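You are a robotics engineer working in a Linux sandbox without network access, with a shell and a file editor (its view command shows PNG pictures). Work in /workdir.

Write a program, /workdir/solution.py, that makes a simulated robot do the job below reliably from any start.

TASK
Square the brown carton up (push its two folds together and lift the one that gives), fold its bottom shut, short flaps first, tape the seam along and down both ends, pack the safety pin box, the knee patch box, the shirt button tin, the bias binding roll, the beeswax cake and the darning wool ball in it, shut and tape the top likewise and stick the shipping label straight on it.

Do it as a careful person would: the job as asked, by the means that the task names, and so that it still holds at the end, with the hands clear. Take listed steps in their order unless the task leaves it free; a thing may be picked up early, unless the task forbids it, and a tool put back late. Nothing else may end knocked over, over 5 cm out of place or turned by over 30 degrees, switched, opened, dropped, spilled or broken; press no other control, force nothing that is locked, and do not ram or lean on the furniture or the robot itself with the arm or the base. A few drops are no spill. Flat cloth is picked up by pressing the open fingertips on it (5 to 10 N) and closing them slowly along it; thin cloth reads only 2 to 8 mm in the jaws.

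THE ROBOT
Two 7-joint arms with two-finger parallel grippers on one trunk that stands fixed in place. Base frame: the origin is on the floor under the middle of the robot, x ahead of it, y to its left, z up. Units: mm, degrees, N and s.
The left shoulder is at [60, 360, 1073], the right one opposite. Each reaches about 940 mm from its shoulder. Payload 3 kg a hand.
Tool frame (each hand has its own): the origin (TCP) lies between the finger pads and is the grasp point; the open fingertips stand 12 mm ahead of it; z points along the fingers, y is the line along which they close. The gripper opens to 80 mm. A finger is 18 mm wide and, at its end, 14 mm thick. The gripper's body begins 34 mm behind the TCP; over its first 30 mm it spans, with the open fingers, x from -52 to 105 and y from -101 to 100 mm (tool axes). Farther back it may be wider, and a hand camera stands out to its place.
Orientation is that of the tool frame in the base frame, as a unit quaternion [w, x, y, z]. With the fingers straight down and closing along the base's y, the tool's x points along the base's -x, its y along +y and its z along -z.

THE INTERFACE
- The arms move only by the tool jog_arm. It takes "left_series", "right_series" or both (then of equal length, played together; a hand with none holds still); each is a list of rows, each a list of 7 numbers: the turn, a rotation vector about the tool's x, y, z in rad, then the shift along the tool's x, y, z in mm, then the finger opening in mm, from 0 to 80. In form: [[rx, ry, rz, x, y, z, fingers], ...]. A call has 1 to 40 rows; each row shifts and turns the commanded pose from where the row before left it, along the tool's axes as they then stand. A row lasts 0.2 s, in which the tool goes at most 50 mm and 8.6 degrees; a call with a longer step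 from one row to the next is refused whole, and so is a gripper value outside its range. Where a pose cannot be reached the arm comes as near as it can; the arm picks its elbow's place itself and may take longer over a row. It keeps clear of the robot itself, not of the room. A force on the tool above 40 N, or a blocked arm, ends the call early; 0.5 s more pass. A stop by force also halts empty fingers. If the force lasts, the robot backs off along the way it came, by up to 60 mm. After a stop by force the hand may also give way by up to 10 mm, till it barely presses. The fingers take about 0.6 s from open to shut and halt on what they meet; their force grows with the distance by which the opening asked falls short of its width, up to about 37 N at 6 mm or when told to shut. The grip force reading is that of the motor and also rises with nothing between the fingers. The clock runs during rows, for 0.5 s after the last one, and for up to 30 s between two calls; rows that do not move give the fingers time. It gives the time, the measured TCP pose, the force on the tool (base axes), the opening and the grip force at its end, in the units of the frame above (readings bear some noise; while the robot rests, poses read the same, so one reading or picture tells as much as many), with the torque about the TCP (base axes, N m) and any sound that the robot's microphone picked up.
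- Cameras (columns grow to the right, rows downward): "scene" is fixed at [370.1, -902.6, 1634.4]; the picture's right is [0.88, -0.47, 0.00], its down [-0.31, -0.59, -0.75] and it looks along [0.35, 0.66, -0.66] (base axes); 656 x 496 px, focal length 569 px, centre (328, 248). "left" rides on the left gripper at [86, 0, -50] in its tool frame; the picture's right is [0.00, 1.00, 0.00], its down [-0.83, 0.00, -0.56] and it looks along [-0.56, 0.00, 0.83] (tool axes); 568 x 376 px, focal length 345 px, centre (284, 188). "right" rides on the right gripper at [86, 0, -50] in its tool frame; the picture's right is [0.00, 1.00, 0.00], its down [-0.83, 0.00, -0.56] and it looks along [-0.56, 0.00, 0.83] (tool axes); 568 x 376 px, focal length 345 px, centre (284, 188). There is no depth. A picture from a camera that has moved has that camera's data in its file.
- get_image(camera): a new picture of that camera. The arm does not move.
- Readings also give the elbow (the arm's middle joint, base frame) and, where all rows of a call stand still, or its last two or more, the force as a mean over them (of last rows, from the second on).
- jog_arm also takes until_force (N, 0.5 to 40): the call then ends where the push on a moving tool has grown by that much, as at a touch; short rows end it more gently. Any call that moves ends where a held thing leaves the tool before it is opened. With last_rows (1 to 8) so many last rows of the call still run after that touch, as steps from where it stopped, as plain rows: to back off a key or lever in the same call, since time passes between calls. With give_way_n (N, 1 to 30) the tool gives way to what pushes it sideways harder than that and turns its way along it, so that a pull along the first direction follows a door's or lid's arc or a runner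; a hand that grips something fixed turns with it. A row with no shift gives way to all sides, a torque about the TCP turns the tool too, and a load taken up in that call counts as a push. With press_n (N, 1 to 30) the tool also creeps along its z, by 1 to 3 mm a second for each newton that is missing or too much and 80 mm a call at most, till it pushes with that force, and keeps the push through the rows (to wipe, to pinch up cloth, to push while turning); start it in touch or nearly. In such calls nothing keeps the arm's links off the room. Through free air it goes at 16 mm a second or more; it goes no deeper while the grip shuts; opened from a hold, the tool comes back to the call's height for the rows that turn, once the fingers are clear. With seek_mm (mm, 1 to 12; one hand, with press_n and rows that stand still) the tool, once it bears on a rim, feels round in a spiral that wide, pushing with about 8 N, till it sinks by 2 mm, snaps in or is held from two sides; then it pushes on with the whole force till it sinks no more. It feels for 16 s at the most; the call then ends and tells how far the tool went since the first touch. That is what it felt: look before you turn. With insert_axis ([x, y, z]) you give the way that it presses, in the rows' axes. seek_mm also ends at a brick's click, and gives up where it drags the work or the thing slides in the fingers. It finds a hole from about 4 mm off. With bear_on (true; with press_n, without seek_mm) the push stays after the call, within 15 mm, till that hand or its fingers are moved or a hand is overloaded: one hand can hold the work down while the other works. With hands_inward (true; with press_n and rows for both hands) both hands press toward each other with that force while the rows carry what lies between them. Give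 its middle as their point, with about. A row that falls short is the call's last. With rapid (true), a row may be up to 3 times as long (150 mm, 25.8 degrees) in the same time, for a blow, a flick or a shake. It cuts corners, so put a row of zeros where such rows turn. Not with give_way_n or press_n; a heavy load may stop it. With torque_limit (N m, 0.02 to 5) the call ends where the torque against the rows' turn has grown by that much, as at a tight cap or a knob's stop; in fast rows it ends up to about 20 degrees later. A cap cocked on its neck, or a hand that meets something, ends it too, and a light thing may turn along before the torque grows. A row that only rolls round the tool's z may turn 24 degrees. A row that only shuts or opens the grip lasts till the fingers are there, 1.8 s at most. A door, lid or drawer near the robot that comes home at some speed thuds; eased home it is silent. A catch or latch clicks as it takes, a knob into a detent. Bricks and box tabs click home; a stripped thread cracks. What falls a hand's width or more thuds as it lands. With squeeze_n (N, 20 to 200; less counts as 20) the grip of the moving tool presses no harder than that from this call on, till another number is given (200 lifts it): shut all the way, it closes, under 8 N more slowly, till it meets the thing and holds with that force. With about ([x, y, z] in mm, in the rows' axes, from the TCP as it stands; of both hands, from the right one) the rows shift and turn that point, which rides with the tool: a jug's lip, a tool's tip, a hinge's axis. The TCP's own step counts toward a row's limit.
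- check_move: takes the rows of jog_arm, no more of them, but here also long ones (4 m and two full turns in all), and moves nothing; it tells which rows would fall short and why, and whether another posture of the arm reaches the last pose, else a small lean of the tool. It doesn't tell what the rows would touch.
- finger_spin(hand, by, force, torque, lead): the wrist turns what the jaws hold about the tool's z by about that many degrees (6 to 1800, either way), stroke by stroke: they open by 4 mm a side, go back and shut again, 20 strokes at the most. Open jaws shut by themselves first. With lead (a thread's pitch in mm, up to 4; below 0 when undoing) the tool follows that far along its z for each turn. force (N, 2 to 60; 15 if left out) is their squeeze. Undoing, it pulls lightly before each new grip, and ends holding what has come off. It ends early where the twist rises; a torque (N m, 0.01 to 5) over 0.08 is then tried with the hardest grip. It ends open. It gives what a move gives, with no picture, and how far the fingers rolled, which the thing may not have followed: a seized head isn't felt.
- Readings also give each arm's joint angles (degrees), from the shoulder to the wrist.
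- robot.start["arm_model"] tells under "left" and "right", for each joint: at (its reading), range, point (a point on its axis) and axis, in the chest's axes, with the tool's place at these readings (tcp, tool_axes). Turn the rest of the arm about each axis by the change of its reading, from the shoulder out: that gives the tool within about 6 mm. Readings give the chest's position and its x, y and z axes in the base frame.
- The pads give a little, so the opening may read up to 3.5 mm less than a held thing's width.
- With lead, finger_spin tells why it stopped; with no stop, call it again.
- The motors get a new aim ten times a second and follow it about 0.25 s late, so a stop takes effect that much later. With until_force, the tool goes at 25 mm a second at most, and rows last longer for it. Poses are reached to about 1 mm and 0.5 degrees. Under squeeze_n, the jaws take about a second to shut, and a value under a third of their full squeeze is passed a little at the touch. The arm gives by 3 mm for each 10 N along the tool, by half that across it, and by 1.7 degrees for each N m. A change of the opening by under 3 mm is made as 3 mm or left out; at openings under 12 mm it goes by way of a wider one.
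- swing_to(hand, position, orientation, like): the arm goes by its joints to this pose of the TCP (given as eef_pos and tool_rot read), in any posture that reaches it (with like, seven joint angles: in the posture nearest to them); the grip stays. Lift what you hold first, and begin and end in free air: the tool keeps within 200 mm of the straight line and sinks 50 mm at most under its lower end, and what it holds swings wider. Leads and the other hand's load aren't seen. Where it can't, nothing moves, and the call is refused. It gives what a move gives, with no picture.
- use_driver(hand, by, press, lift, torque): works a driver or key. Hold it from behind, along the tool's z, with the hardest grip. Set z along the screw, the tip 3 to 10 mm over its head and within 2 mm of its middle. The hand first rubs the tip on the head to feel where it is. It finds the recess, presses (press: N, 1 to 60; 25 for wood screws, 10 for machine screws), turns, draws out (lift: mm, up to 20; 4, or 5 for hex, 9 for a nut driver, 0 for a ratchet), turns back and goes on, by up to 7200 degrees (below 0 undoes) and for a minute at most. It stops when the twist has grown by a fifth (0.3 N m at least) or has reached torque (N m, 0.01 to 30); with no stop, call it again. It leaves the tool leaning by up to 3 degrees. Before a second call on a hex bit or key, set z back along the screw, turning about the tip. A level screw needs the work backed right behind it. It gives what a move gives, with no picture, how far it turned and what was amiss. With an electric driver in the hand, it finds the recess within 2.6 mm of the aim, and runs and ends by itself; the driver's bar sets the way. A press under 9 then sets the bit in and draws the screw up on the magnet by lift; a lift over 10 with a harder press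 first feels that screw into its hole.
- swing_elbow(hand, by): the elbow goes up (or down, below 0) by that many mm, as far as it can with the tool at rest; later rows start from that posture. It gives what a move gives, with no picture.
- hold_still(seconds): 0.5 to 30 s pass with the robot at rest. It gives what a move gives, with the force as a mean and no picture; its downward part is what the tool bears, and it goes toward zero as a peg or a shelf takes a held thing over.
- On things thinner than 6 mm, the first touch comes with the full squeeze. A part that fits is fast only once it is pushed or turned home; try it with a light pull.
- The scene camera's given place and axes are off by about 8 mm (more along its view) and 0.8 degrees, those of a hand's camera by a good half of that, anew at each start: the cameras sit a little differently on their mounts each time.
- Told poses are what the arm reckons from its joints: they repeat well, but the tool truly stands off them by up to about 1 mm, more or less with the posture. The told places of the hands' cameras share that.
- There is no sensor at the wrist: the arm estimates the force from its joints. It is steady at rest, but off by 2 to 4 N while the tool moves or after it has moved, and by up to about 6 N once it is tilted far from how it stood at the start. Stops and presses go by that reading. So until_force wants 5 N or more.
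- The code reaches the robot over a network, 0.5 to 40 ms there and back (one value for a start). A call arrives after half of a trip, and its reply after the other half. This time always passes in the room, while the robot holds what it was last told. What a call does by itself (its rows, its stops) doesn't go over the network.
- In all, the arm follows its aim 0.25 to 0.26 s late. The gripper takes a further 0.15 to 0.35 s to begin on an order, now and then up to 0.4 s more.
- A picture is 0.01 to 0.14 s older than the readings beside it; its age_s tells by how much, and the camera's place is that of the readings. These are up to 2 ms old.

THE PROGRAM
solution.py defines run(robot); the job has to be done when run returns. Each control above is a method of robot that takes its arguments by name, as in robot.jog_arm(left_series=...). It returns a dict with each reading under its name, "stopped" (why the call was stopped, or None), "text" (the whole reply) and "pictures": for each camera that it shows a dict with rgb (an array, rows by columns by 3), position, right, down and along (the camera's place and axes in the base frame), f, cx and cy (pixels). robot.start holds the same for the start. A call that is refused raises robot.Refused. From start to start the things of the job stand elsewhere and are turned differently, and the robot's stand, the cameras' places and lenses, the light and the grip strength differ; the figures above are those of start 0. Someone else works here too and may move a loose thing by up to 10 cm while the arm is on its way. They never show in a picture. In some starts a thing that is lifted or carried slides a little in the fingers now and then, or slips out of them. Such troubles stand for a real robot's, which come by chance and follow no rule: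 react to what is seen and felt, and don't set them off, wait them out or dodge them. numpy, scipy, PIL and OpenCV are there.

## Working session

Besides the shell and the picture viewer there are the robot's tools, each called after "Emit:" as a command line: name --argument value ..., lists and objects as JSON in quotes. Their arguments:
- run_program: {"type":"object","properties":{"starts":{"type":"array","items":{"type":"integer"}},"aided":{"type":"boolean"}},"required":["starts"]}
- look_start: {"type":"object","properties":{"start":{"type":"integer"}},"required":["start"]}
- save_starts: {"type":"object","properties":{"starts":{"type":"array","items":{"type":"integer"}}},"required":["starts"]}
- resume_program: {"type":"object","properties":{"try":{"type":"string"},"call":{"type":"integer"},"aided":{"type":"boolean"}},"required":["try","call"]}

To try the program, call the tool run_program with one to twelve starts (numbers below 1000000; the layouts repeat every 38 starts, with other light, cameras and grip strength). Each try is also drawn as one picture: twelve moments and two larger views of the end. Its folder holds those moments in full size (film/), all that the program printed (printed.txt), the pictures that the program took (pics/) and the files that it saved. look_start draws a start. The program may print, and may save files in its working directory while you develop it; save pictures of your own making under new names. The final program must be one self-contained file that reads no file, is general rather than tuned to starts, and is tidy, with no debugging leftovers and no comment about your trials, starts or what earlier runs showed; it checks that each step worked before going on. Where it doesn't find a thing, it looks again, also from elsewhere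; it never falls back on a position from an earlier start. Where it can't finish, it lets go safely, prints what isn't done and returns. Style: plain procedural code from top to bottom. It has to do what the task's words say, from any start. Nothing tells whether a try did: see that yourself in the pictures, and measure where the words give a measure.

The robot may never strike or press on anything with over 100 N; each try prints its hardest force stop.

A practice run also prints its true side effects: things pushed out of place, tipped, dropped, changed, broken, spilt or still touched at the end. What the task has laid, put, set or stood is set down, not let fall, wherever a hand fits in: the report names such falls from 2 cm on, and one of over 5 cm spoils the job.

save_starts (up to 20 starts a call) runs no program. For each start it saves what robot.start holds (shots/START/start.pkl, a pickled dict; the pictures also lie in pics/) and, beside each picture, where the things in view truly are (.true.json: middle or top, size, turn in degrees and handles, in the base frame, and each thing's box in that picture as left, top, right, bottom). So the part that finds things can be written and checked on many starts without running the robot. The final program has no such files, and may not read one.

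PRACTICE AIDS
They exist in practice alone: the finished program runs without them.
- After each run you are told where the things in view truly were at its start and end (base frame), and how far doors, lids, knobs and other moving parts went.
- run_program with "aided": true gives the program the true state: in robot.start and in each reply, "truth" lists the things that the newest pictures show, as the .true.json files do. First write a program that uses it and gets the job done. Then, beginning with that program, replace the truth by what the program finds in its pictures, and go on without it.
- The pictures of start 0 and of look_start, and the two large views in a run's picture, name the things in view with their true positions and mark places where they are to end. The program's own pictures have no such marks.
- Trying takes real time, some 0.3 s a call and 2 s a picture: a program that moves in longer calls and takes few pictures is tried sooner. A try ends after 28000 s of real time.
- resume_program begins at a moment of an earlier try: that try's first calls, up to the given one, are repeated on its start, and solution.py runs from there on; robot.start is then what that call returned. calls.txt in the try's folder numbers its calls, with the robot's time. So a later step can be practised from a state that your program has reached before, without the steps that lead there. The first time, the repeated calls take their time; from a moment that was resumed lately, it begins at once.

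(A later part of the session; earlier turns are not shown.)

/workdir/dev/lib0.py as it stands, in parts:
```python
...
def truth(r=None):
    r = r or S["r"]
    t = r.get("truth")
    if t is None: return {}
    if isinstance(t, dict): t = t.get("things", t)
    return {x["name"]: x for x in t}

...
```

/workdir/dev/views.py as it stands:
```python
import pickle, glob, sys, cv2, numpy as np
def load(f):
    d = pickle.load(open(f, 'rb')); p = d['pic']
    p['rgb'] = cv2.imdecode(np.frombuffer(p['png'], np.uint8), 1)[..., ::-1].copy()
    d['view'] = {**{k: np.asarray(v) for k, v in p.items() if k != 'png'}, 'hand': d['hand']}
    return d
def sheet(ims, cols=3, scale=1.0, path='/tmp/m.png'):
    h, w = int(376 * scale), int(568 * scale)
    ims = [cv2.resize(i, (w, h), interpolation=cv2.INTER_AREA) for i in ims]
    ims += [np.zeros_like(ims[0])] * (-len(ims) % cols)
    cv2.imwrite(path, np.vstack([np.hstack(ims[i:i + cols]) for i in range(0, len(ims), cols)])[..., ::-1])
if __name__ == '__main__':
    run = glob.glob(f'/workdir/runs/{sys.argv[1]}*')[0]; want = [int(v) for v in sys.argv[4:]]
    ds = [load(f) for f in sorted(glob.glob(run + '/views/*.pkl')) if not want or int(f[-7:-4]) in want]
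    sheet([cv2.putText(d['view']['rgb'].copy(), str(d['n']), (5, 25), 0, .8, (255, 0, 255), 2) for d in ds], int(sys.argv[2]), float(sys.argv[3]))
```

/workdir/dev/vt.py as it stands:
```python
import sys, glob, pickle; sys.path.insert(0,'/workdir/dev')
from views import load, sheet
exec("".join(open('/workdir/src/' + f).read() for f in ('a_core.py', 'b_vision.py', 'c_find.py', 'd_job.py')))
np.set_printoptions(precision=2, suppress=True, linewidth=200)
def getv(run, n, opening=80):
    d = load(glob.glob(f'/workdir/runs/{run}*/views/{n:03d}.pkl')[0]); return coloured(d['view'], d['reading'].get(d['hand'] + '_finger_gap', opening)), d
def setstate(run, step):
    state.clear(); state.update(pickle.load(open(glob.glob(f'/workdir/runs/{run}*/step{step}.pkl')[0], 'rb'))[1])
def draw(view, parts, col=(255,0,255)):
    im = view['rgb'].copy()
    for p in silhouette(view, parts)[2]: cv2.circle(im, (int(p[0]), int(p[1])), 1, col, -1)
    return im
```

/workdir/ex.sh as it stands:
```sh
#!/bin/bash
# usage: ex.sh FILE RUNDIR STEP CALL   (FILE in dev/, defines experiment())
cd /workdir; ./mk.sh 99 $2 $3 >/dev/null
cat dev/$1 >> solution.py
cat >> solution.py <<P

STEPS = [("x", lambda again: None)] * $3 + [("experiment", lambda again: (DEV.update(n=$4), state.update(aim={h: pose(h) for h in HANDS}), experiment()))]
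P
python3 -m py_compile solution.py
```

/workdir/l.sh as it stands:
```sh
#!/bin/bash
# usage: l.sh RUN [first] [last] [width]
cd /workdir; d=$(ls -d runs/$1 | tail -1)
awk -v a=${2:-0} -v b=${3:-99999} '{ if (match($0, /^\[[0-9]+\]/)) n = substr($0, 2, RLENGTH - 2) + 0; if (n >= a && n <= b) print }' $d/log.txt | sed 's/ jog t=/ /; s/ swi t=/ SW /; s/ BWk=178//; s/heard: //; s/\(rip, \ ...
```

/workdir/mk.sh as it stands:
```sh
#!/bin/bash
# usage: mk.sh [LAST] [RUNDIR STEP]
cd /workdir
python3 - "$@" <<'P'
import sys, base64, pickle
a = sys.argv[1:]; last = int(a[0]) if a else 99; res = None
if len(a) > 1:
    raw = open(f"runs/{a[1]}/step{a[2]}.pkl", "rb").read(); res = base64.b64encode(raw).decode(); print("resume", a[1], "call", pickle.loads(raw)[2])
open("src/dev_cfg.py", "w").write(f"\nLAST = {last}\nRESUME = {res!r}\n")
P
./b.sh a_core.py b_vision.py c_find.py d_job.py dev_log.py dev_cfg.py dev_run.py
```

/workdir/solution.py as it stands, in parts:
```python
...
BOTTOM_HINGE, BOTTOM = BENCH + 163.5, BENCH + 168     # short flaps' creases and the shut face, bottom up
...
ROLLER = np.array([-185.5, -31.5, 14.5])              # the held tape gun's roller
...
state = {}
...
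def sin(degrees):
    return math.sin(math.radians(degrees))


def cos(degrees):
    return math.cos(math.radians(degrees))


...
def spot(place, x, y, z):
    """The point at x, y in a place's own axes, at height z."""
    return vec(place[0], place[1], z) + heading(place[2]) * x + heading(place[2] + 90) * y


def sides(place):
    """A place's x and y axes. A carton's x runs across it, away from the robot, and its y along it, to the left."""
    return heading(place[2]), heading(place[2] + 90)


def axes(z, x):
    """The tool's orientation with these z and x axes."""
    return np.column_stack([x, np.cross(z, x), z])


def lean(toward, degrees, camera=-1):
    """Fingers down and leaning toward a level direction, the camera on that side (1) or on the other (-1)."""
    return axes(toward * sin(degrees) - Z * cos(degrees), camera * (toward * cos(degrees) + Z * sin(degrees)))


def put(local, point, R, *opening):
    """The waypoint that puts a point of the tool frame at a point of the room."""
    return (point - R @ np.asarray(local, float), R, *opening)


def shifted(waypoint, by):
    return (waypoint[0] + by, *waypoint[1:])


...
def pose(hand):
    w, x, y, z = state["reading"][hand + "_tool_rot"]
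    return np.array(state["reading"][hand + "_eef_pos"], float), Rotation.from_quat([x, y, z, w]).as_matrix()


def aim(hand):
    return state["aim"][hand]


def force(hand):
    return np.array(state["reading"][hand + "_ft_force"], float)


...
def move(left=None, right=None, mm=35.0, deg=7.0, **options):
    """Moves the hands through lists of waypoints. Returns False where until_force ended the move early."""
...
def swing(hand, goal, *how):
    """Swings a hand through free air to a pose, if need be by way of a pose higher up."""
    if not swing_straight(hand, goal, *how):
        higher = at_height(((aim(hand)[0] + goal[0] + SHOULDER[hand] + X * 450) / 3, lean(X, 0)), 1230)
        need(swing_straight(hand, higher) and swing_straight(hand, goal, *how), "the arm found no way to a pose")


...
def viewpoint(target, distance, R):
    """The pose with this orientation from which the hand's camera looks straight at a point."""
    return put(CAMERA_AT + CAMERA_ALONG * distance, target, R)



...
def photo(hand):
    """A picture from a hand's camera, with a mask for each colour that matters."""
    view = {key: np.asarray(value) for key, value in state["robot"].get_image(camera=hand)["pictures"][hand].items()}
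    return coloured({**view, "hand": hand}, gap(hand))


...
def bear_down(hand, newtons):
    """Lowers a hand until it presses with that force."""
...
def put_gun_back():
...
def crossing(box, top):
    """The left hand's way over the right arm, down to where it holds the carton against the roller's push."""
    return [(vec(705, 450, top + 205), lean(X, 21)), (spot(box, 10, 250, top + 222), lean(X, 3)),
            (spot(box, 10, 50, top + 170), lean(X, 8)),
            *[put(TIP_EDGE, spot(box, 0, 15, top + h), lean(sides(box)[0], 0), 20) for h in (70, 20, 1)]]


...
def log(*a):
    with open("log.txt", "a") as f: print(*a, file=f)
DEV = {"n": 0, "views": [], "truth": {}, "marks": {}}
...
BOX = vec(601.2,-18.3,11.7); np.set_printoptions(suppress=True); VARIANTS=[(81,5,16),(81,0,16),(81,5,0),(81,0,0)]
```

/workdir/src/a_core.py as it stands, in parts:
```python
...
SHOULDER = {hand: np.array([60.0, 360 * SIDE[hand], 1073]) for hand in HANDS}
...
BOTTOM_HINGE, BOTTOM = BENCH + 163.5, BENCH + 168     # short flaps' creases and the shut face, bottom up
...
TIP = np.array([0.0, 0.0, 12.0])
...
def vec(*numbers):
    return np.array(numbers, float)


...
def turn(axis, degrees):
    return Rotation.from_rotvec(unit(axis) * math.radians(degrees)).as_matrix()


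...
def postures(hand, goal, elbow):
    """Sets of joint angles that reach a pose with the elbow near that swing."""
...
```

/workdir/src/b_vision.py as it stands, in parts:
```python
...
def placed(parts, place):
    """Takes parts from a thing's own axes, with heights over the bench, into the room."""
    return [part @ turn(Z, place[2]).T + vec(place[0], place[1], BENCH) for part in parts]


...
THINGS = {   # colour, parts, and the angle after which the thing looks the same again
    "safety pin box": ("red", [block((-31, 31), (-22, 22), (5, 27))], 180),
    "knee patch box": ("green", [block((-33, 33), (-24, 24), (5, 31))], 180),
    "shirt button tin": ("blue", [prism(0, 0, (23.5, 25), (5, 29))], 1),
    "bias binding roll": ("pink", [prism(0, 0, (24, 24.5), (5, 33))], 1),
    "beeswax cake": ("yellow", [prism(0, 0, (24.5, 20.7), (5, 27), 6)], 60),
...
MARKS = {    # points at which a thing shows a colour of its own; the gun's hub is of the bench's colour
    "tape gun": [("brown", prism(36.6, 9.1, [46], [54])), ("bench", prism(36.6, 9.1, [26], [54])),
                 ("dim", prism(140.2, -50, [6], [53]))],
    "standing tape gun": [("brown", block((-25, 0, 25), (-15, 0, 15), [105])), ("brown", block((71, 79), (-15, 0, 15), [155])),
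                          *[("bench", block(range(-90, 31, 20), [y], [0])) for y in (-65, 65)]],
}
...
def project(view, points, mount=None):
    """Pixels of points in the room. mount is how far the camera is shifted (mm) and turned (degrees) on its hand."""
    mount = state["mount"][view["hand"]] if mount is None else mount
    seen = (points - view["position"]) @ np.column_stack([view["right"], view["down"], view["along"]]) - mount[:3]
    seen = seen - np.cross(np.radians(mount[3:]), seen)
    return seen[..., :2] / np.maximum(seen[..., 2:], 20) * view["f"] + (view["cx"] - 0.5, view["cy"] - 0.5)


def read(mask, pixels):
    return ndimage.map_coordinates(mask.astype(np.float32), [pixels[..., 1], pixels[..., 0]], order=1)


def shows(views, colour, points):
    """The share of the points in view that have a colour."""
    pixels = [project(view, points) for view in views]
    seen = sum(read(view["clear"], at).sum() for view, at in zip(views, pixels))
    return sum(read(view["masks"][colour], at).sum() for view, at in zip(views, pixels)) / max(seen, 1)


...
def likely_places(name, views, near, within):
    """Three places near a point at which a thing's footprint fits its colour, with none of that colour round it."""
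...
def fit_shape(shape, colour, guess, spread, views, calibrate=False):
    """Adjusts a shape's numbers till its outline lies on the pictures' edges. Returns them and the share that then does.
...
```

```bash
cd /workdir; cat > dev/e58.py <<'P'

def experiment():
    box = BOX; top = BOTTOM; state["gun's home"] = state["tape gun"]; state["opening"]["right"] = 0; state["opening"]["left"] = 36
    state["aim"]["left"] = shifted(aim("left"), -Z * 4)
    across, along = sides(box)
    offset = 0 * along
    def roller(a, h, pitch, b=0):
        return put(ROLLER, spot(box, b, a, top + h) + offset, axes(across, along * cos(pitch) + Z * sin(pitch)))
    def tell(a):
        p, R = pose("right"); t = DEV["last"].get("teal tape gun")
        log("   a", a, "roller at", np.round((p + R @ ROLLER - spot(box, 0, 0, BOTTOM)) @ np.column_stack([across, along, Z]), 1), t and (t["tilt"], np.round(R.T @ (np.array(t["centre"]) - p), 1)))
    def press(stage, inward, newtons, stiffness):
        for _ in range(14):
            move(right=[roller(*stage)], mm=4)
            missing = newtons + (force("right") - unloaded) @ inward
            if abs(missing) < 1 + stiffness / 4:
                return
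            offset[:] += inward * np.clip(missing / stiffness, -4, 4)
    move(right=[roller(-142, -41, 81), roller(-142, 30, 81)], mm=20); photo("left")
    move(right=[roller(-142, -41, 81)], mm=20)
    unloaded = force("right")
    move(right=[roller(a, h, 81) for a, h in ((-117, -41), (-117, -4), (-124, 6), (-121, 20), (-100, 20))], mm=5); tell(0)
    press((-100, 11.5, 81), -Z, 9, 4)
    move(right=[roller(-80, 11.5, 80)], mm=5); photo("left")
    over = crossing(box, top)
    move(left=[shifted(aim("left"), Z * 20), shifted(aim("left"), Z * 50), (over[0][0], aim("left")[1])], mm=48)
    swing("left", over[0], over[1:], -45, lambda angles: angles[1] > 0)
    for a in range(-70, 101, 10):
        move(right=[roller(a, np.interp(a, (-80, -60, 0, 100), (11.5, 11, 9.5, 8)), np.interp(a, (-80, -60, 0, 100), (80, 70, 55, 35)), np.interp(a, (-70, 0, 30, 70), (0, 21, 21, 0)))], mm=10); tell(a)
    move(right=[roller(106, 7, 0)], deg=5)
    move(left=over[1:-3], mm=45); photo("left")
    move(left=over[-3:-2], mm=45); photo("left")
    move(left=over[-2:-1], mm=45)
    move(left=over[-1:], mm=5)
    bear_down("left", 15)
    offset += along * offset[2]
    move(right=[roller(120, 7, 0), roller(133, 3, 0), roller(133, -9, 1)], mm=4)
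    for stage in ((124, -9, 2), (123, -25, 11), (122, -41, 20)):
        press(stage, -along, 7, 2.2)
    move(right=[roller(134, -41, 20)], mm=4)
    move(left=over[-2::-1], mm=45)
    move(right=[roller(134, -41, 47), roller(164, -19, 47), roller(166, 45, 47)], mm=15, deg=5)
    move(right=[roller(0, 45, 55), roller(-170, 45, 70)], mm=48)
    put_gun_back()
    swing("right", viewpoint(spot(box, 0, 0, top), 300, lean(X, 34, 1))); photo("right")
P
./ex.sh e58.py 093_start64 4 107; echo "BOX = vec(601.2,-18.3,11.7); np.set_printoptions(suppress=True)" >> solution.py
```

```text
(no output)
```

Emit:
resume_program --try "093_start64" --call 107 --aided true

```text
start 64: the program ran to its end; ended at 309 s after 55 calls; force stops 0; side effects: none; picture: runs/105_start64/film.png
truly, at the start (base frame, mm): brown carton middle [703.0, -57.0, 882.0], turned -80.0 degrees; safety pin box middle [926.0, 324.0, 896.0], turned -164.0 degrees; brown carton inside top [664.0, -64.0, 958.0], turned -80.0 degrees; knee patch box middle [836.0, 305.0, 898.0], turned -172.0 degrees; shirt button tin middle [746.0, 287.0, 897.0], turned -164.0 degrees; bias binding roll middle [945.0, 233.0, 899.0], turned -172.0 degrees; beeswax cake middle [854.0, 215.0, 896.0], turned -164.0 degrees; darning wool ball middle [764.0, 197.0, 901.0], turned -172.0 degrees; shipping label middle [699.0, -570.0, 955.0], turned -109.0 degrees; brown carton back bottom flap middle [645.0, -219.0, 891.0], turned to 0.0 degrees (shut 90.0, open 0.0); teal tape gun middle [710.0, -419.0, 909.0], turned 0.0 degrees; brown carton back wall middle [728.0, -205.0, 891.0], turned to 178.0 degrees (shut 90.0, open 0.0); brown carton back top flap middle [811.0, -191.0, 891.0],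 turned to 0.0 degrees (shut 90.0, open 0.0); brown carton front bottom flap middle [620.0, -71.0, 882.0], turned to 0.0 degrees (shut 90.0, open 0.0); brown carton left bottom flap middle [619.0, -36.0, 888.0], turned to 0.0 degrees (shut 90.0, open 0.0); repair ticket middle [620.0, 510.0, 881.0], turned -90.0 degrees
truly, at the end (base frame, mm): brown carton middle [529.0, -35.0, 1001.0], turned -78.0 degrees; safety pin box middle [926.0, 324.0, 896.0], turned -164.0 degrees; brown carton inside top [604.0, -20.0, 1041.0], turned -78.0 degrees; knee patch box middle [836.0, 305.0, 898.0], turned -172.0 degrees; shirt button tin middle [746.0, 287.0, 897.0], turned -164.0 degrees; bias binding roll middle [945.0, 233.0, 899.0], turned -172.0 degrees; beeswax cake middle [854.0, 215.0, 896.0], turned -164.0 degrees; darning wool ball middle [764.0, 197.0, 901.0], turned -172.0 degrees; shipping label middle [699.0, -570.0, 955.0], turned -109.0 degrees; brown carton front bottom flap middle [566.0, -27.0, 1047.0], turned to 90.3 degrees (shut 90.0, open 0.0); brown carton back bottom flap middle [642.0, -12.0, 1047.0], turned to 90.3 degrees (shut 90.0, open 0.0); brown carton left bottom flap middle [590.0, 53.0, 1043.0], turned to 90.0 degrees (shut 90.0, open 0.0); brown carton right bottom flap middle [619.0, -92.0, 1043.0], turned to 90.0 degrees (shut 90.0, open 0.0); brown carton left wall middle [582.0, 90.0, 1001.0], turned to 90.0 degrees (shut 90.0, open 0.0); brown carton back wall middle [679.0, -4.0, 1001.0], turned to 90.0 degrees (shut 90.0, open 0.0); brown carton right wall middle [627.0, -129.0, 1001.0], turned to 90.0 degrees (shut 90.0, open 0.0)
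truly, parts that move: brown carton back bottom flap turns from 90 (shut) to 0 (open) degrees: 0 at the start, 0 to 90.3 on the way, 90.3 at the end; brown carton back wall turns from 90 (shut) to 0 (open) degrees: 178 at the start, 89.9 to 178 on the way, 90 at the end; brown carton back top flap turns from 90 (shut) to 0 (open) degrees: 0 at the start, 0 to 0 on the way, 0 at the end; brown carton front bottom flap turns from 90 (shut) to 0 (open) degrees: 0 at the start, 0 to 90.3 on the way, 90.3 at the end; brown carton left bottom flap turns from 90 (shut) to 0 (open) degrees: 0 at the start, 0 to 90 on the way, 90 at the end; brown carton left wall turns from 90 (shut) to 0 (open) degrees: 90.1 at the start, 90 to 90.1 on the way, 90 at the end; brown carton left top flap turns from 90 (shut) to 0 (open) degrees: -1.3 at the start, -1.3 to -1.3 on the way, -1.3 at the end; brown carton front top flap turns from 90 (shut) to 0 (open) degrees: 3.6 at the start, 1 to 3.6 on the way, 1 at the end
ALL DONE
```

```bash
cd /workdir; r=$(ls runs | tail -1); ./l.sh $r 0 999 190 | sed 's/ experiment:[0-9]*//; s/C\[[^ ]* [^ ]* [^ ]*//; s/TIGHT r j5=-1..//' | cut -c1-140; python3 dev/views.py $r 3 1.0
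```

```text
==== 4 experiment call 96 cpu 0 [615.  -11.5   4.4]
[108] 226 |l 599,61,1062.5 F=4.2,-1.5,13.5 g=35.0 |r 617,-162,1266.4 F=-2.5,1.9,-3.5 g=21.8  
[109] photo left
[110] 227 |l 599,61,1062.5 F=4.1,-0.8,13.7 g=35.0 |r 616,-162,1195.2 F=-2.7,2.1,-1.9 g=21.8 
[111] 232 |l 599,61,1062.5 F=4.7,-1.9,14.6 g=35.0 |r 608,-121,1256.6 F=-3.5,0.3,-1.1 g=21.8 <rip, rip>
   a 0 roller at [  -0.2 -100.3   20.4] (92, array([-49. ,  17.6,  17.6]))
[112] press:1626 234 |l 599,59,1062.7 F=6.9,-4.6,13.9 g=35.0 |r 608,-122,1254.2 F=-4.6,1.1,13.2 g=21.8 <rip>  
[113] press:1626 234 |l 598,59,1062.7 F=6.7,-3.9,13.9 g=35.0 |r 608,-121,1254.2 F=-4.4,0.4,10.9 g=21.8
[114] press:1626 235 |l 598,59,1062.7 F=6.4,-3.9,13.9 g=35.0 |r 608,-121,1254.3 F=-4.4,0.8,8.9 g=21.8
[115] 237 |l 598,59,1062.7 F=5.7,-3.8,14.0 g=35.0 |r 603,-99,1254.1 F=-2.2,-0.9,6.3 g=21.8 <rip>
[116] photo left
[117] 239 |l 705,449,1247.1 F=3.2,-1.3,-2.6 g=35.6 |r 604,-99,1254.1 F=-3.5,1.5,6.0 g=21.8  FTF=4 
[118] SW 243 |l 705,450,1252.6 F=2.8,-0.2,-3.5 g=35.6 |r 604,-99,1254.1 F=-0.8,0.0,6.4 g=21.8 q=-46,5,39,93,-1,62,-7  FTF=3 
[119] 244 |r 598,-73,1253.3 F=-2.6,-0.1,8.3 g=21.8 <rip>
   a -70 roller at [  0.3 -72.7  18.2] (92, array([-49. ,  18.2,  17.3]))
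[120] 245 |r 596,-47,1250.8 F=-2.3,-0.5,7.9 g=21.8  
   a -60 roller at [  2.9 -63.   18.1] (92, array([-49. ,  17.1,  16.9]))
[121] 246 |r 595,-28,1248.8 F=-1.7,-0.7,6.9 g=21.8 <rip>
   a -50 roller at [  6.5 -52.7  18.1] (92, array([-48.8,  17.5,  17.4]))
[122] 247 |r 595,-11,1246.5 F=-2.9,0.6,7.9 g=21.8  
   a -40 roller at [  9.2 -44.5  18. ] (92, array([-49.3,  17.7,  17.2]))
[123] 248 |r 593,9,1244.0 F=-5.0,0.4,6.9 g=21.8 <rip>  
   a -30 roller at [ 11.3 -33.2  18. ] (91, array([-49.3,  17.4,  17.5]))
[124] 249 |r 592,26,1240.4 F=-2.8,-0.3,6.3 g=21.8
   a -20 roller at [ 14.8 -23.9  17.5] (92, array([-48.7,  17.8,  16.9]))
[125] 250 |r 592,44,1236.9 F=-3.3,-0.6,7.1 g=21.8
   a -10 roller at [ 18.5 -14.2  17.6] (92, array([-49.1,  17.4,  17.2]))
[126] 251 |r 591,62,1233.2 F=-4.0,0.3,7.4 g=21.8
   a 0 roller at [20.6 -4.4 17.2] (91, array([-49.2,  17.5,  17.5]))
[127] 252 |r 589,78,1229.9 F=-3.4,0.4,6.1 g=21.8
   a 10 roller at [21.6  5.2 17.3] (92, array([-49.1,  16.8,  16.9]))
[128] 253 |r 585,93,1226.5 F=-2.9,0.3,6.3 g=21.8
   a 20 roller at [21.1 15.2 17.2] (91, array([-48.9,  17.8,  17. ]))
[129] 254 |r 582,108,1223.4 F=-2.3,0.5,5.6 g=21.8
   a 30 roller at [21.2 26.5 17. ] (91, array([-49. ,  17.6,  17.3]))
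[130] 255 |r 574,122,1219.0 F=-3.0,1.5,6.0 g=21.8
   a 40 roller at [17.  35.4 16.9] (92, array([-49.3,  17.1,  16.9]))
[131] 256 |r 565,136,1215.6 F=-2.7,0.3,6.0 g=21.8 <snap, rip>
   a 50 roller at [10.4 46.3 16.8] (91, array([-49.6,  17.5,  17.3]))
[132] 257 |r 557,150,1210.7 F=-1.7,-0.2,4.8 g=21.8
   a 60 roller at [ 5.5 55.9 16.4] (91, array([-49. ,  18.2,  16.7]))
[133] 258 |r 550,164,1206.6 F=-3.0,0.8,3.6 g=21.8 <rip>  
   a 70 roller at [ 1.6 65.9 16.6] (91, array([-49. ,  17.4,  17.7]))
[134] 259 |r 546,179,1201.9 F=-2.9,0.8,5.7 g=21.8  
   a 80 roller at [ 0.5 76.2 16.1] (91, array([-48.9,  17.4,  17.3]))
[135] 260 |r 542,193,1197.2 F=-3.0,0.3,5.1 g=21.8 <rip>  
   a 90 roller at [-0.  85.6 16.3] (91, array([-49.6,  17.7,  17.7]))
[136] 261 |r 539,208,1192.0 F=-3.6,-0.3,4.5 g=21.8  
   a 100 roller at [-0.7 96.1 15.6] (91, array([-49.1,  18. ,  16.8]))
[137] 263 |r 528,264,1089.4 F=-2.8,1.8,1.0 g=21.8 <rip>  
[138] 266 |l 600,34,1218.5 F=1.0,-0.2,-2.5 g=35.6
[139] photo left
[140] 268 |l 590,-6,1130.7 F=0.7,-1.7,-0.8 g=19.5
[141] photo left
[142] 269 |l 589,-5,1080.1 F=1.6,-1.5,-2.0 g=19.5
[143] 270 |l 589,-5,1060.7 F=0.7,-2.0,-0.4 g=19.5
[144] bear_down:950 271 |l 590,-5,1060.4 F=1.3,-0.6,7.0 g=19.5  
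[145] bear_down:950 272 |l 590,-5,1060.4 F=-0.3,1.2,12.0 g=19.5
[146] bear_down:950 273 |l 590,-5,1060.3 F=-0.1,1.2,11.8 g=19.5
[147] bear_down:950 274 |l 590,-5,1060.3 F=-0.3,1.6,13.8 g=19.5
[148] 276 |l 590,-5,1060.4 F=0.1,1.4,13.8 g=19.5 |r 521,293,1075.5 F=-2.8,2.1,-1.2 g=21.8  
[149] press:1626 278 |l 590,-6,1060.4 F=1.4,-0.2,14.1 g=19.5 |r 522,285,1079.0 F=-3.7,8.1,-2.8 g=21.8 <rip>  
[150] press:1626 279 |l 590,-6,1060.4 F=2.1,-1.0,13.6 g=19.5 |r 524,276,1091.8 F=-4.6,7.4,-1.8 g=21.8 <rip>
[151] press:1626 280 |l 590,-6,1060.4 F=2.1,-1.2,13.5 g=19.5 |r 527,263,1102.8 F=-4.0,7.2,-4.0 g=21.8 <rip>
[152] press:1626 281 |l 590,-6,1060.4 F=2.2,-1.4,13.5 g=19.5 |r 527,263,1102.8 F=-4.0,8.1,-3.4 g=21.8
[153] 282 |l 590,-6,1060.4 F=1.9,-1.3,13.6 g=19.5 |r 525,271,1102.3 F=-2.6,1.1,-3.0 g=21.8
[154] 286 |l 705,451,1252.5 F=1.2,1.2,-2.4 g=19.5
[155] 290 |r 533,245,1252.7 F=-2.9,1.8,-3.0 g=21.8 <snap>
[156] 293 |l 705,450,1253.0 F=3.4,0.6,-5.0 g=19.5 |r 614,-151,1282.0 F=-2.8,0.3,-3.9 g=21.8
[157] put_gun_back:1121 299 |r 665,-437,965.9 F=-0.1,0.4,-3.2 g=21.8 <tape [713, -421, 948]/-1/3>
[158] put_gun_back:1122 301 |r 665,-436,927.4 F=0.9,-1.3,0.2 g=21.8 <tape [714, -420, 911]/-1/1>
[159] put_gun_back:1123 303 |r 664,-438,925.0 F=0.0,0.3,0.4 g=49.8
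[160] put_gun_back:1125 305 |r 666,-436,1176.2 F=-0.3,-0.4,-0.3 g=49.8
[161] SW 309 |r 559,-18,1258.1 F=0.4,0.5,0.5 g=49.8 q=39,-8,0,109,-26,53,-130
[162] photo right
```

View /tmp/m.png

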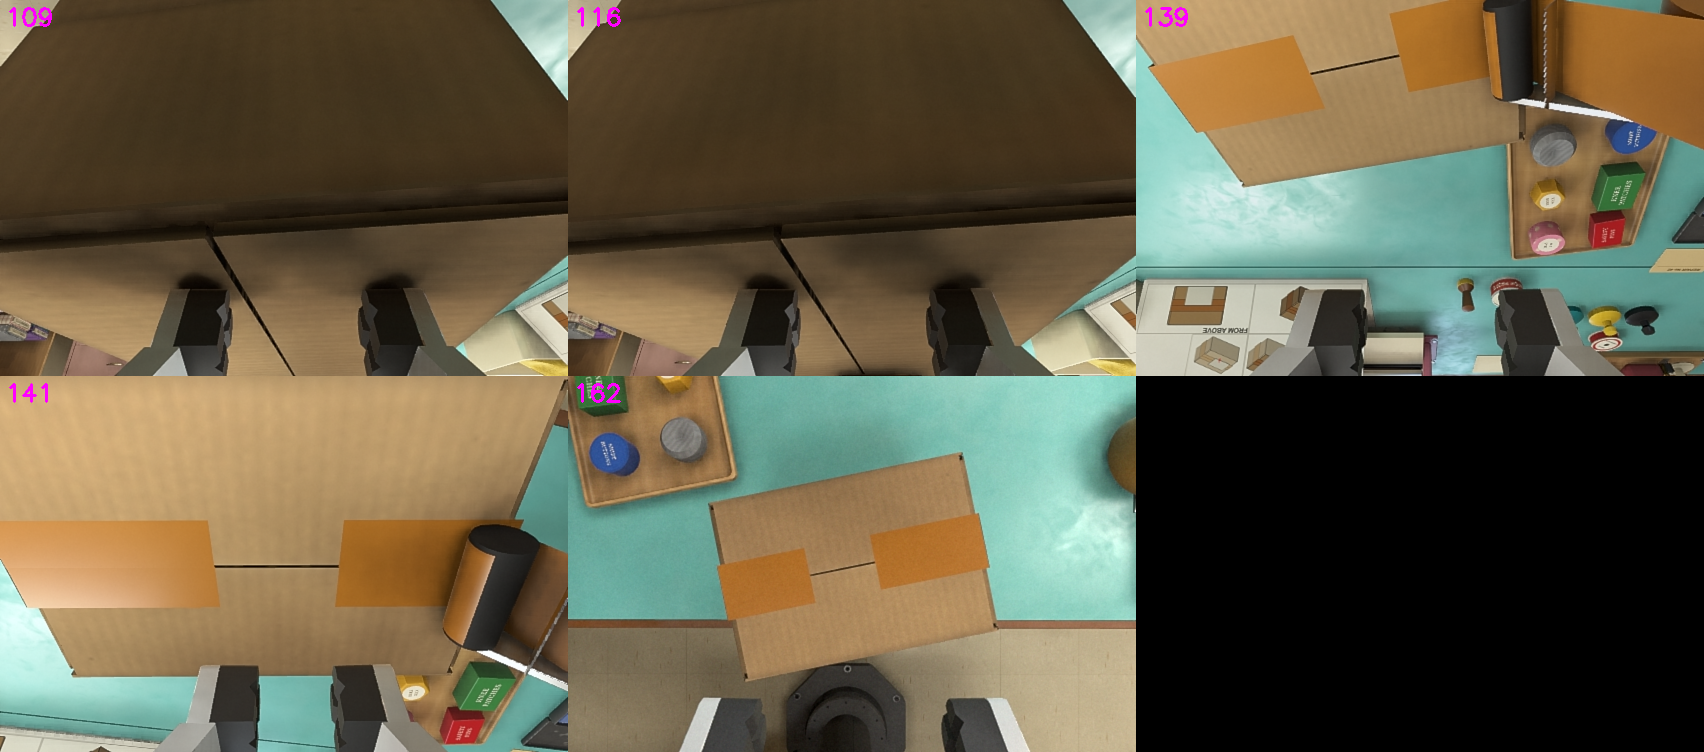

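```bash
cd /workdir; grep -c snap runs/09[23]*/log.txt | tr '\n' ' '; echo; grep -h snap runs/09[23]*/log.txt | awk '{print $2}' | sort | uniq -c; python3 - <<'P'
import pickle, glob, re
for r in sorted(glob.glob('runs/08[4-8]_*')+glob.glob('runs/09[23]_*')):
    try: s = pickle.load(open(r+'/step1.pkl','rb'))[1]
    except Exception: continue
    if s.get('slant',0) > 0: print(r, s['work'].round(), round(s['slant']), re.findall(r'==== (\d+)', open(r+'/log.txt').read())[-1], 'TROUBLE' in open(r+'/log.txt').read())
P
python3 dev/views.py 093_start110 3 1.0 123 124 125; python3 -c "
import pickle
for n,t in pickle.load(open('runs/093_start110/truth.pkl','rb')).items(): print(n,t)"
```

```text
runs/092_start42/log.txt:2 runs/092_start45/log.txt:4 runs/092_start46/log.txt:0 runs/092_start48/log.txt:3 runs/092_start50/log.txt:2 runs/092_start51/log.txt:2 runs/092_start52/log.txt:2 runs/092_start53/log.txt:2 runs/092_start55/log.txt:2 runs/092_start56/log.txt:0 runs/092_start72/log.txt:0 runs/092_start75/log.txt:0 runs/093_start110/log.txt:0 runs/093_start57/log.txt:2 runs/093_start59/log.txt:1 runs/093_start61/log.txt:3 runs/093_start63/log.txt:1 runs/093_start64/log.txt:0 runs/093_start66/log.txt:0 runs/093_start67/log.txt:0 runs/093_start68/log.txt:2 runs/093_start70/log.txt:1 runs/093_start73/log.txt:2 runs/093_start74/log.txt:1 
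      1 press:1138
      1 press:1146
      1 run_tape:1148
      1 run_tape:1168
     16 run_tape:1172
     12 run_tape:1180
runs/092_start72 [666. -95.  -3.] 20 1 True
runs/093_start110 [670. -95.  -3.] 20 3 True
```

View /tmp/m.png

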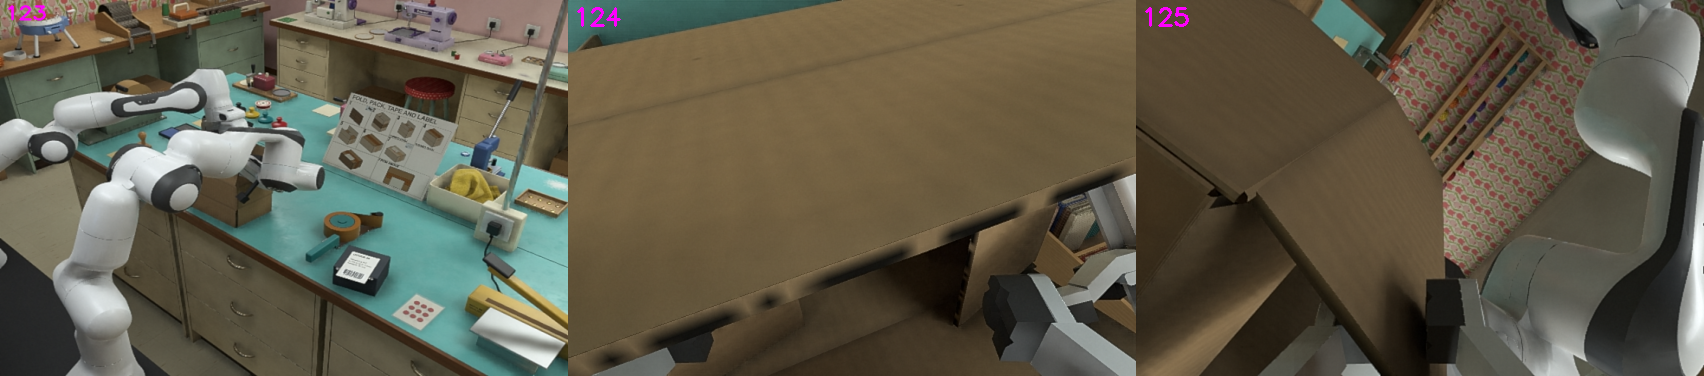

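```bash
cd /workdir; cat > /tmp/t.py <<'P'
import sys; sys.path.insert(0,'dev')
from vt import *
setstate('093_start110', 3)
print(state['edge'], state['work'], state['tray'], state['tape gun'])
d = load(sorted(glob.glob('runs/093_start110/views/*.pkl'))[-6]); state['reading'] = d['reading']
def reach(goal):
    best=None
    for el in (0,):
        for q in postures('left', goal, el):
            best = q if best is None or q[3]>best[3] else best
    return None if best is None else round(best[3])
for box in (vec(674.6,-95.3,-3.2), vec(665,-88,-3.2), vec(665,-88,5)):
  across, along = sides(box)
  for sl in (0,5,8,10,14,20):
    for back in (5,0):
        R = turn(across,-sl) @ lean(-across, back)
        print(box, sl, back, [reach(put(TIP, spot(box,b,a,BOTTOM_HINGE+h), R)) for a,b,h in ((0,42,5),(40,42,40),(80,42,105),(50,30,95))], np.linalg.norm(put(TIP, spot(box,42,0,BOTTOM_HINGE+5), R)[0]-R[:,2]*207-SHOULDER['left']).round())
P
OMP_NUM_THREADS=1 python3 /tmp/t.py; ./l.sh 093_start61 80 97 160
```

```text
588 [670.   -95.    -2.69] [744.8  136.79   1.8 ] [ 772.39 -469.02   -0.9 ]
[674.6 -95.3  -3.2] 0 5 [None, None, None, None] 839.0
[674.6 -95.3  -3.2] 0 0 [None, None, None, None] 824.0
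[674.6 -95.3  -3.2] 5 5 [None, None, None, None] 830.0
[674.6 -95.3  -3.2] 5 0 [None, 28, None, None] 814.0
[674.6 -95.3  -3.2] 8 5 [None, None, None, None] 824.0
[674.6 -95.3  -3.2] 8 0 [27, 42, 27, 33] 808.0
[674.6 -95.3  -3.2] 10 5 [None, None, None, None] 820.0
[674.6 -95.3  -3.2] 10 0 [35, 46, 37, 40] 804.0
[674.6 -95.3  -3.2] 14 5 [None, 27, None, None] 813.0
[674.6 -95.3  -3.2] 14 0 [46, 52, 46, 49] 796.0
[674.6 -95.3  -3.2] 20 5 [39, 47, 37, 43] 801.0
[674.6 -95.3  -3.2] 20 0 [55, 60, 54, 57] 785.0
[665.  -88.   -3.2] 0 5 [None, None, None, None] 828.0
[665.  -88.   -3.2] 0 0 [None, 34, None, None] 812.0
[665.  -88.   -3.2] 5 5 [None, None, None, None] 818.0
[665.  -88.   -3.2] 5 0 [37, 47, 39, 42] 802.0
[665.  -88.   -3.2] 8 5 [None, 27, None, None] 812.0
[665.  -88.   -3.2] 8 0 [45, 52, 46, 48] 796.0
[665.  -88.   -3.2] 10 5 [None, 38, None, 27] 808.0
[665.  -88.   -3.2] 10 0 [49, 55, 49, 51] 792.0
[665.  -88.   -3.2] 14 5 [39, 47, 37, 42] 801.0
[665.  -88.   -3.2] 14 0 [55, 60, 55, 57] 785.0
[665.  -88.   -3.2] 20 5 [51, 56, 49, 53] 790.0
[665.  -88.   -3.2] 20 0 [62, 65, 61, 63] 773.0
[665. -88.   5.] 0 5 [None, None, None, None] 823.0
[665. -88.   5.] 0 0 [None, 45, 43, 39] 808.0
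[665. -88.   5.] 5 5 [None, 40, 35, 27] 811.0
[665. -88.   5.] 5 0 [45, 55, 53, 51] 797.0
[665. -88.   5.] 8 5 [31, 48, 45, 43] 804.0
[665. -88.   5.] 8 0 [51, 59, 58, 56] 790.0
[665. -88.   5.] 10 5 [41, 52, 49, 48] 799.0
[665. -88.   5.] 10 0 [55, 62, 60, 59] 785.0
[665. -88.   5.] 14 5 [51, 58, 56, 56] 790.0
[665. -88.   5.] 14 0 [61, 67, 65, 65] 775.0
[665. -88.   5.] 20 5 [60, 65, 63, 63] 777.0
[665. -88.   5.] 20 0 [68, 73, 71, 71] 761.0
[80] fold_shut:998 166 |r 627,-137,1092.4 F=-1.0,-0.4,-1.7 g=60.3
[81] fold_shut:999 168 |r 534,-87,1103.0 F=-0.2,-3.2,-1.1 g=50.2
[82] pinch:866 170 |r 533,-87,1103.2 F=-3.6,-2.3,1.7 g=3.2
[83] fold_shut:1001 175 |r 590,-79,1077.9 F=-3.1,-0.6,-1.4 g=3.2
[84] fold_shut:1002 177 |l 627,74,1149.1 F=-1.3,-2.0,-0.8 g=79.8
[85] fold_shut:1003 180 |l 668,28,1115.4 F=-1.7,-1.7,-0.8 g=79.8
[86] fold_shut:1004 187 |l 583,92,1097.2 F=2.7,-2.7,2.1 g=52.8 |r 589,-79,1077.5 F=-5.3,-2.5,-3.0 g=3.5
[87] fold_shut:1005 188 |r 590,-79,1077.6 F=-0.1,-2.8,-1.6 g=14.5
[88] fold_shut:1006 192 |r 597,-284,1214.2 F=-1.6,-1.1,0.0 g=80.0
[89] hold_seam:964 194 |l 582,91,1064.7 F=-0.4,-1.6,10.3 g=34.8
[90] bear_down:950 195 |l 583,91,1063.6 F=-2.3,-1.2,10.6 g=34.8
[91] bear_down:950 196 |l 583,91,1063.5 F=-0.8,-1.0,12.1 g=34.8
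[92] bear_down:950 196 |l 583,91,1063.5 F=-0.8,-1.1,11.9 g=34.8
[93] bear_down:950 197 |l 583,91,1063.4 F=-1.1,-1.1,13.6 g=34.8
==== 4 taping the bottom call 93 cpu 16 [604.2  20.3   8.1]
[94] views_of_carton:700 SW 199 |l 582,91,1063.1 F=-1.6,-1.6,13.6 g=34.8 |r 622,-186,1254.0 F=2.2,0.9,0.4 g=80.0 q=13,5,1,86,10,87,-82
[95] views_of_carton:701 photo right
[96] views_of_carton:700 SW 201 |l 582,91,1063.1 F=-1.3,-0.7,12.9 g=34.8 |r 471,-138,1254.3 F=1.3,0.4,1.1 g=80.0 q=27,-22,0,117,4,76,-24
[97] views_of_carton:701 photo right
   fit bottom up [604.2  20.3   8.1] -> [593.4  17.2  14.3] shear 90.0 share 0.89 [92. 88. 84. 88.]
```

```bash
cd /workdir; cat > /tmp/t.py <<'P'
import sys; sys.path.insert(0,'dev')
from vt import *
setstate('093_start63', 13)
ims=[]
for ns in ((377,379),(385,387)):
    views=[getv('093_start63',n)[0] for n in ns]
    name='standing tape gun'; colour, parts, period = THINGS[name]
    for guess in likely_places(name, views, (597,-179), 450)+[vec(668,-270,68)]:
        place, share = fit_shape(lambda x: placed(parts, x), colour, guess, (10,10,8), views)
        print(guess, place, round(share,2), [round(float(shows(views, m, *placed([p], place))),2) for m,p in MARKS[name]])
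    for v in views:
        im = draw(v, placed(parts, place))
        for m,p in MARKS[name]:
            for q in project(v, placed([p], place)[0]): cv2.circle(im,(int(q[0]),int(q[1])),2,(0,0,255) if m=='bench' else (255,255,0),-1)
        ims.append(im)
sheet(ims,2)
P
python3 /tmp/t.py; grep -l "standing tape gun \[" runs/*/log.txt; grep -h -A3 "left the tool" runs/0[89]*/log.txt | grep "left the tool" | sed 's/|l [^|]*|/|/' | cut -c1-110
```

```text
[ 676. -256.   66.] [ 676.47 -256.97   68.99] 0.51 [1.0, 1.0, 1.0, 1.0]
[ 560. -108.   96.] [552.47 -90.68  94.32] 0.91 [1.0, 1.0, 0.56, 1.0]
[ 704. -216.  240.] [ 708.09 -217.58  245.74] 0.33 [0.67, 0.67, 0.61, 1.0]
[ 668. -270.   68.] [ 676.36 -256.93   68.93] 0.51 [1.0, 1.0, 1.0, 1.0]
[ 668. -276.   66.] [ 678.59 -256.63   70.76] 0.43 [1.0, 1.0, 1.0, 1.0]
[ 684. -236.  246.] [ 683.09 -253.53  248.17] 0.31 [0.94, 0.36, 0.89, 1.0]
[ 700. -204.  246.] [ 715.96 -169.35  246.05] 0.44 [0.72, 0.85, 0.38, 1.0]
[ 668. -270.   68.] [ 678.57 -256.64   70.81] 0.44 [1.0, 1.0, 1.0, 1.0]
[104] tape_seam:1006 jog t=223 |r 601,-218,1215.1 F=0.4,-1.2,0.5 g=0.0 TIGHT r j5=-162 <heard: thud> <stopped 
TROUBLE a move was stopped: stopped in row 4 (right hand): the held thing left the tool; the commanded pose is
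[105] experiment:1339 jog t=223 |r 608,-451,1045.8 F=-0.3,-0.5,0.1 g=0.0 <heard: thud> <stopped in row 5 (righ
SLIP a move was stopped: stopped in row 5 (right hand): the held thing left the tool; the commanded pose is no
[112] experiment:1339 jog t=281 |r 759,-328,988.2 F=-1.2,-1.0,0.7 g=0.0 <stopped in row 32 (right hand): the h
[141] experiment:1339 jog t=440 |r 759,-347,991.7 F=-1.0,0.7,-0.6 g=0.0 <stopped in row 34 (right hand): the h
[164] experiment:1339 jog t=550 |r 759,-331,988.5 F=-0.9,-2.0,-0.3 g=0.0 <stopped in row 39 (right hand): the 
[200] experiment:1339 jog t=764 |r 760,-351,992.2 F=-0.8,0.1,0.1 g=0.0 <stopped in row 5 (right hand): the hel
[216] experiment:1339 jog t=828 |r 759,-349,992.4 F=-1.1,0.7,-3.0 g=0.0 <stopped in row 35 (right hand): the h
[130] put_gun_back:1057 jog t=281 |r 520,-335,930.0 F=-0.2,1.8,-1.7 g=0.0 <stopped in row 4 (right hand): the 
[94] run_tape:1088 jog t=199 |r 596,-302,1268.6 F=-2.8,0.7,1.4 g=0.0 <heard: thud, thud> <stopped in row 25 (r
[105] run_tape:1110 jog t=220 |r 624,-219,1275.8 F=2.1,3.6,4.2 g=0.0 TIGHT r j5=-164 <heard: thud> <stopped in
[105] run_tape:1140 jog t=219 |r 619,-184,1195.1 F=1.3,3.3,4.0 g=0.0 TIGHT r j5=-159 <heard: thud> <stopped in
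[204] set_in_carton:1302 jog t=432 |l 666,232,1105.8 F=0.6,1.7,-3.1 g=40.9 <heard: thud> <stopped in row 7 (le
[371] run_tape:1153 jog t=806 |r 597,-179,1122.6 F=0.1,2.1,-1.3 g=0.0 TIGHT r j5=-156 <stopped in row 28 (righ
[127] put_gun_back:1121 jog t=273 |r 588,-433,1067.2 F=0.1,-0.9,2.0 g=0.0 <heard: thud> <stopped in row 26 (ri
```

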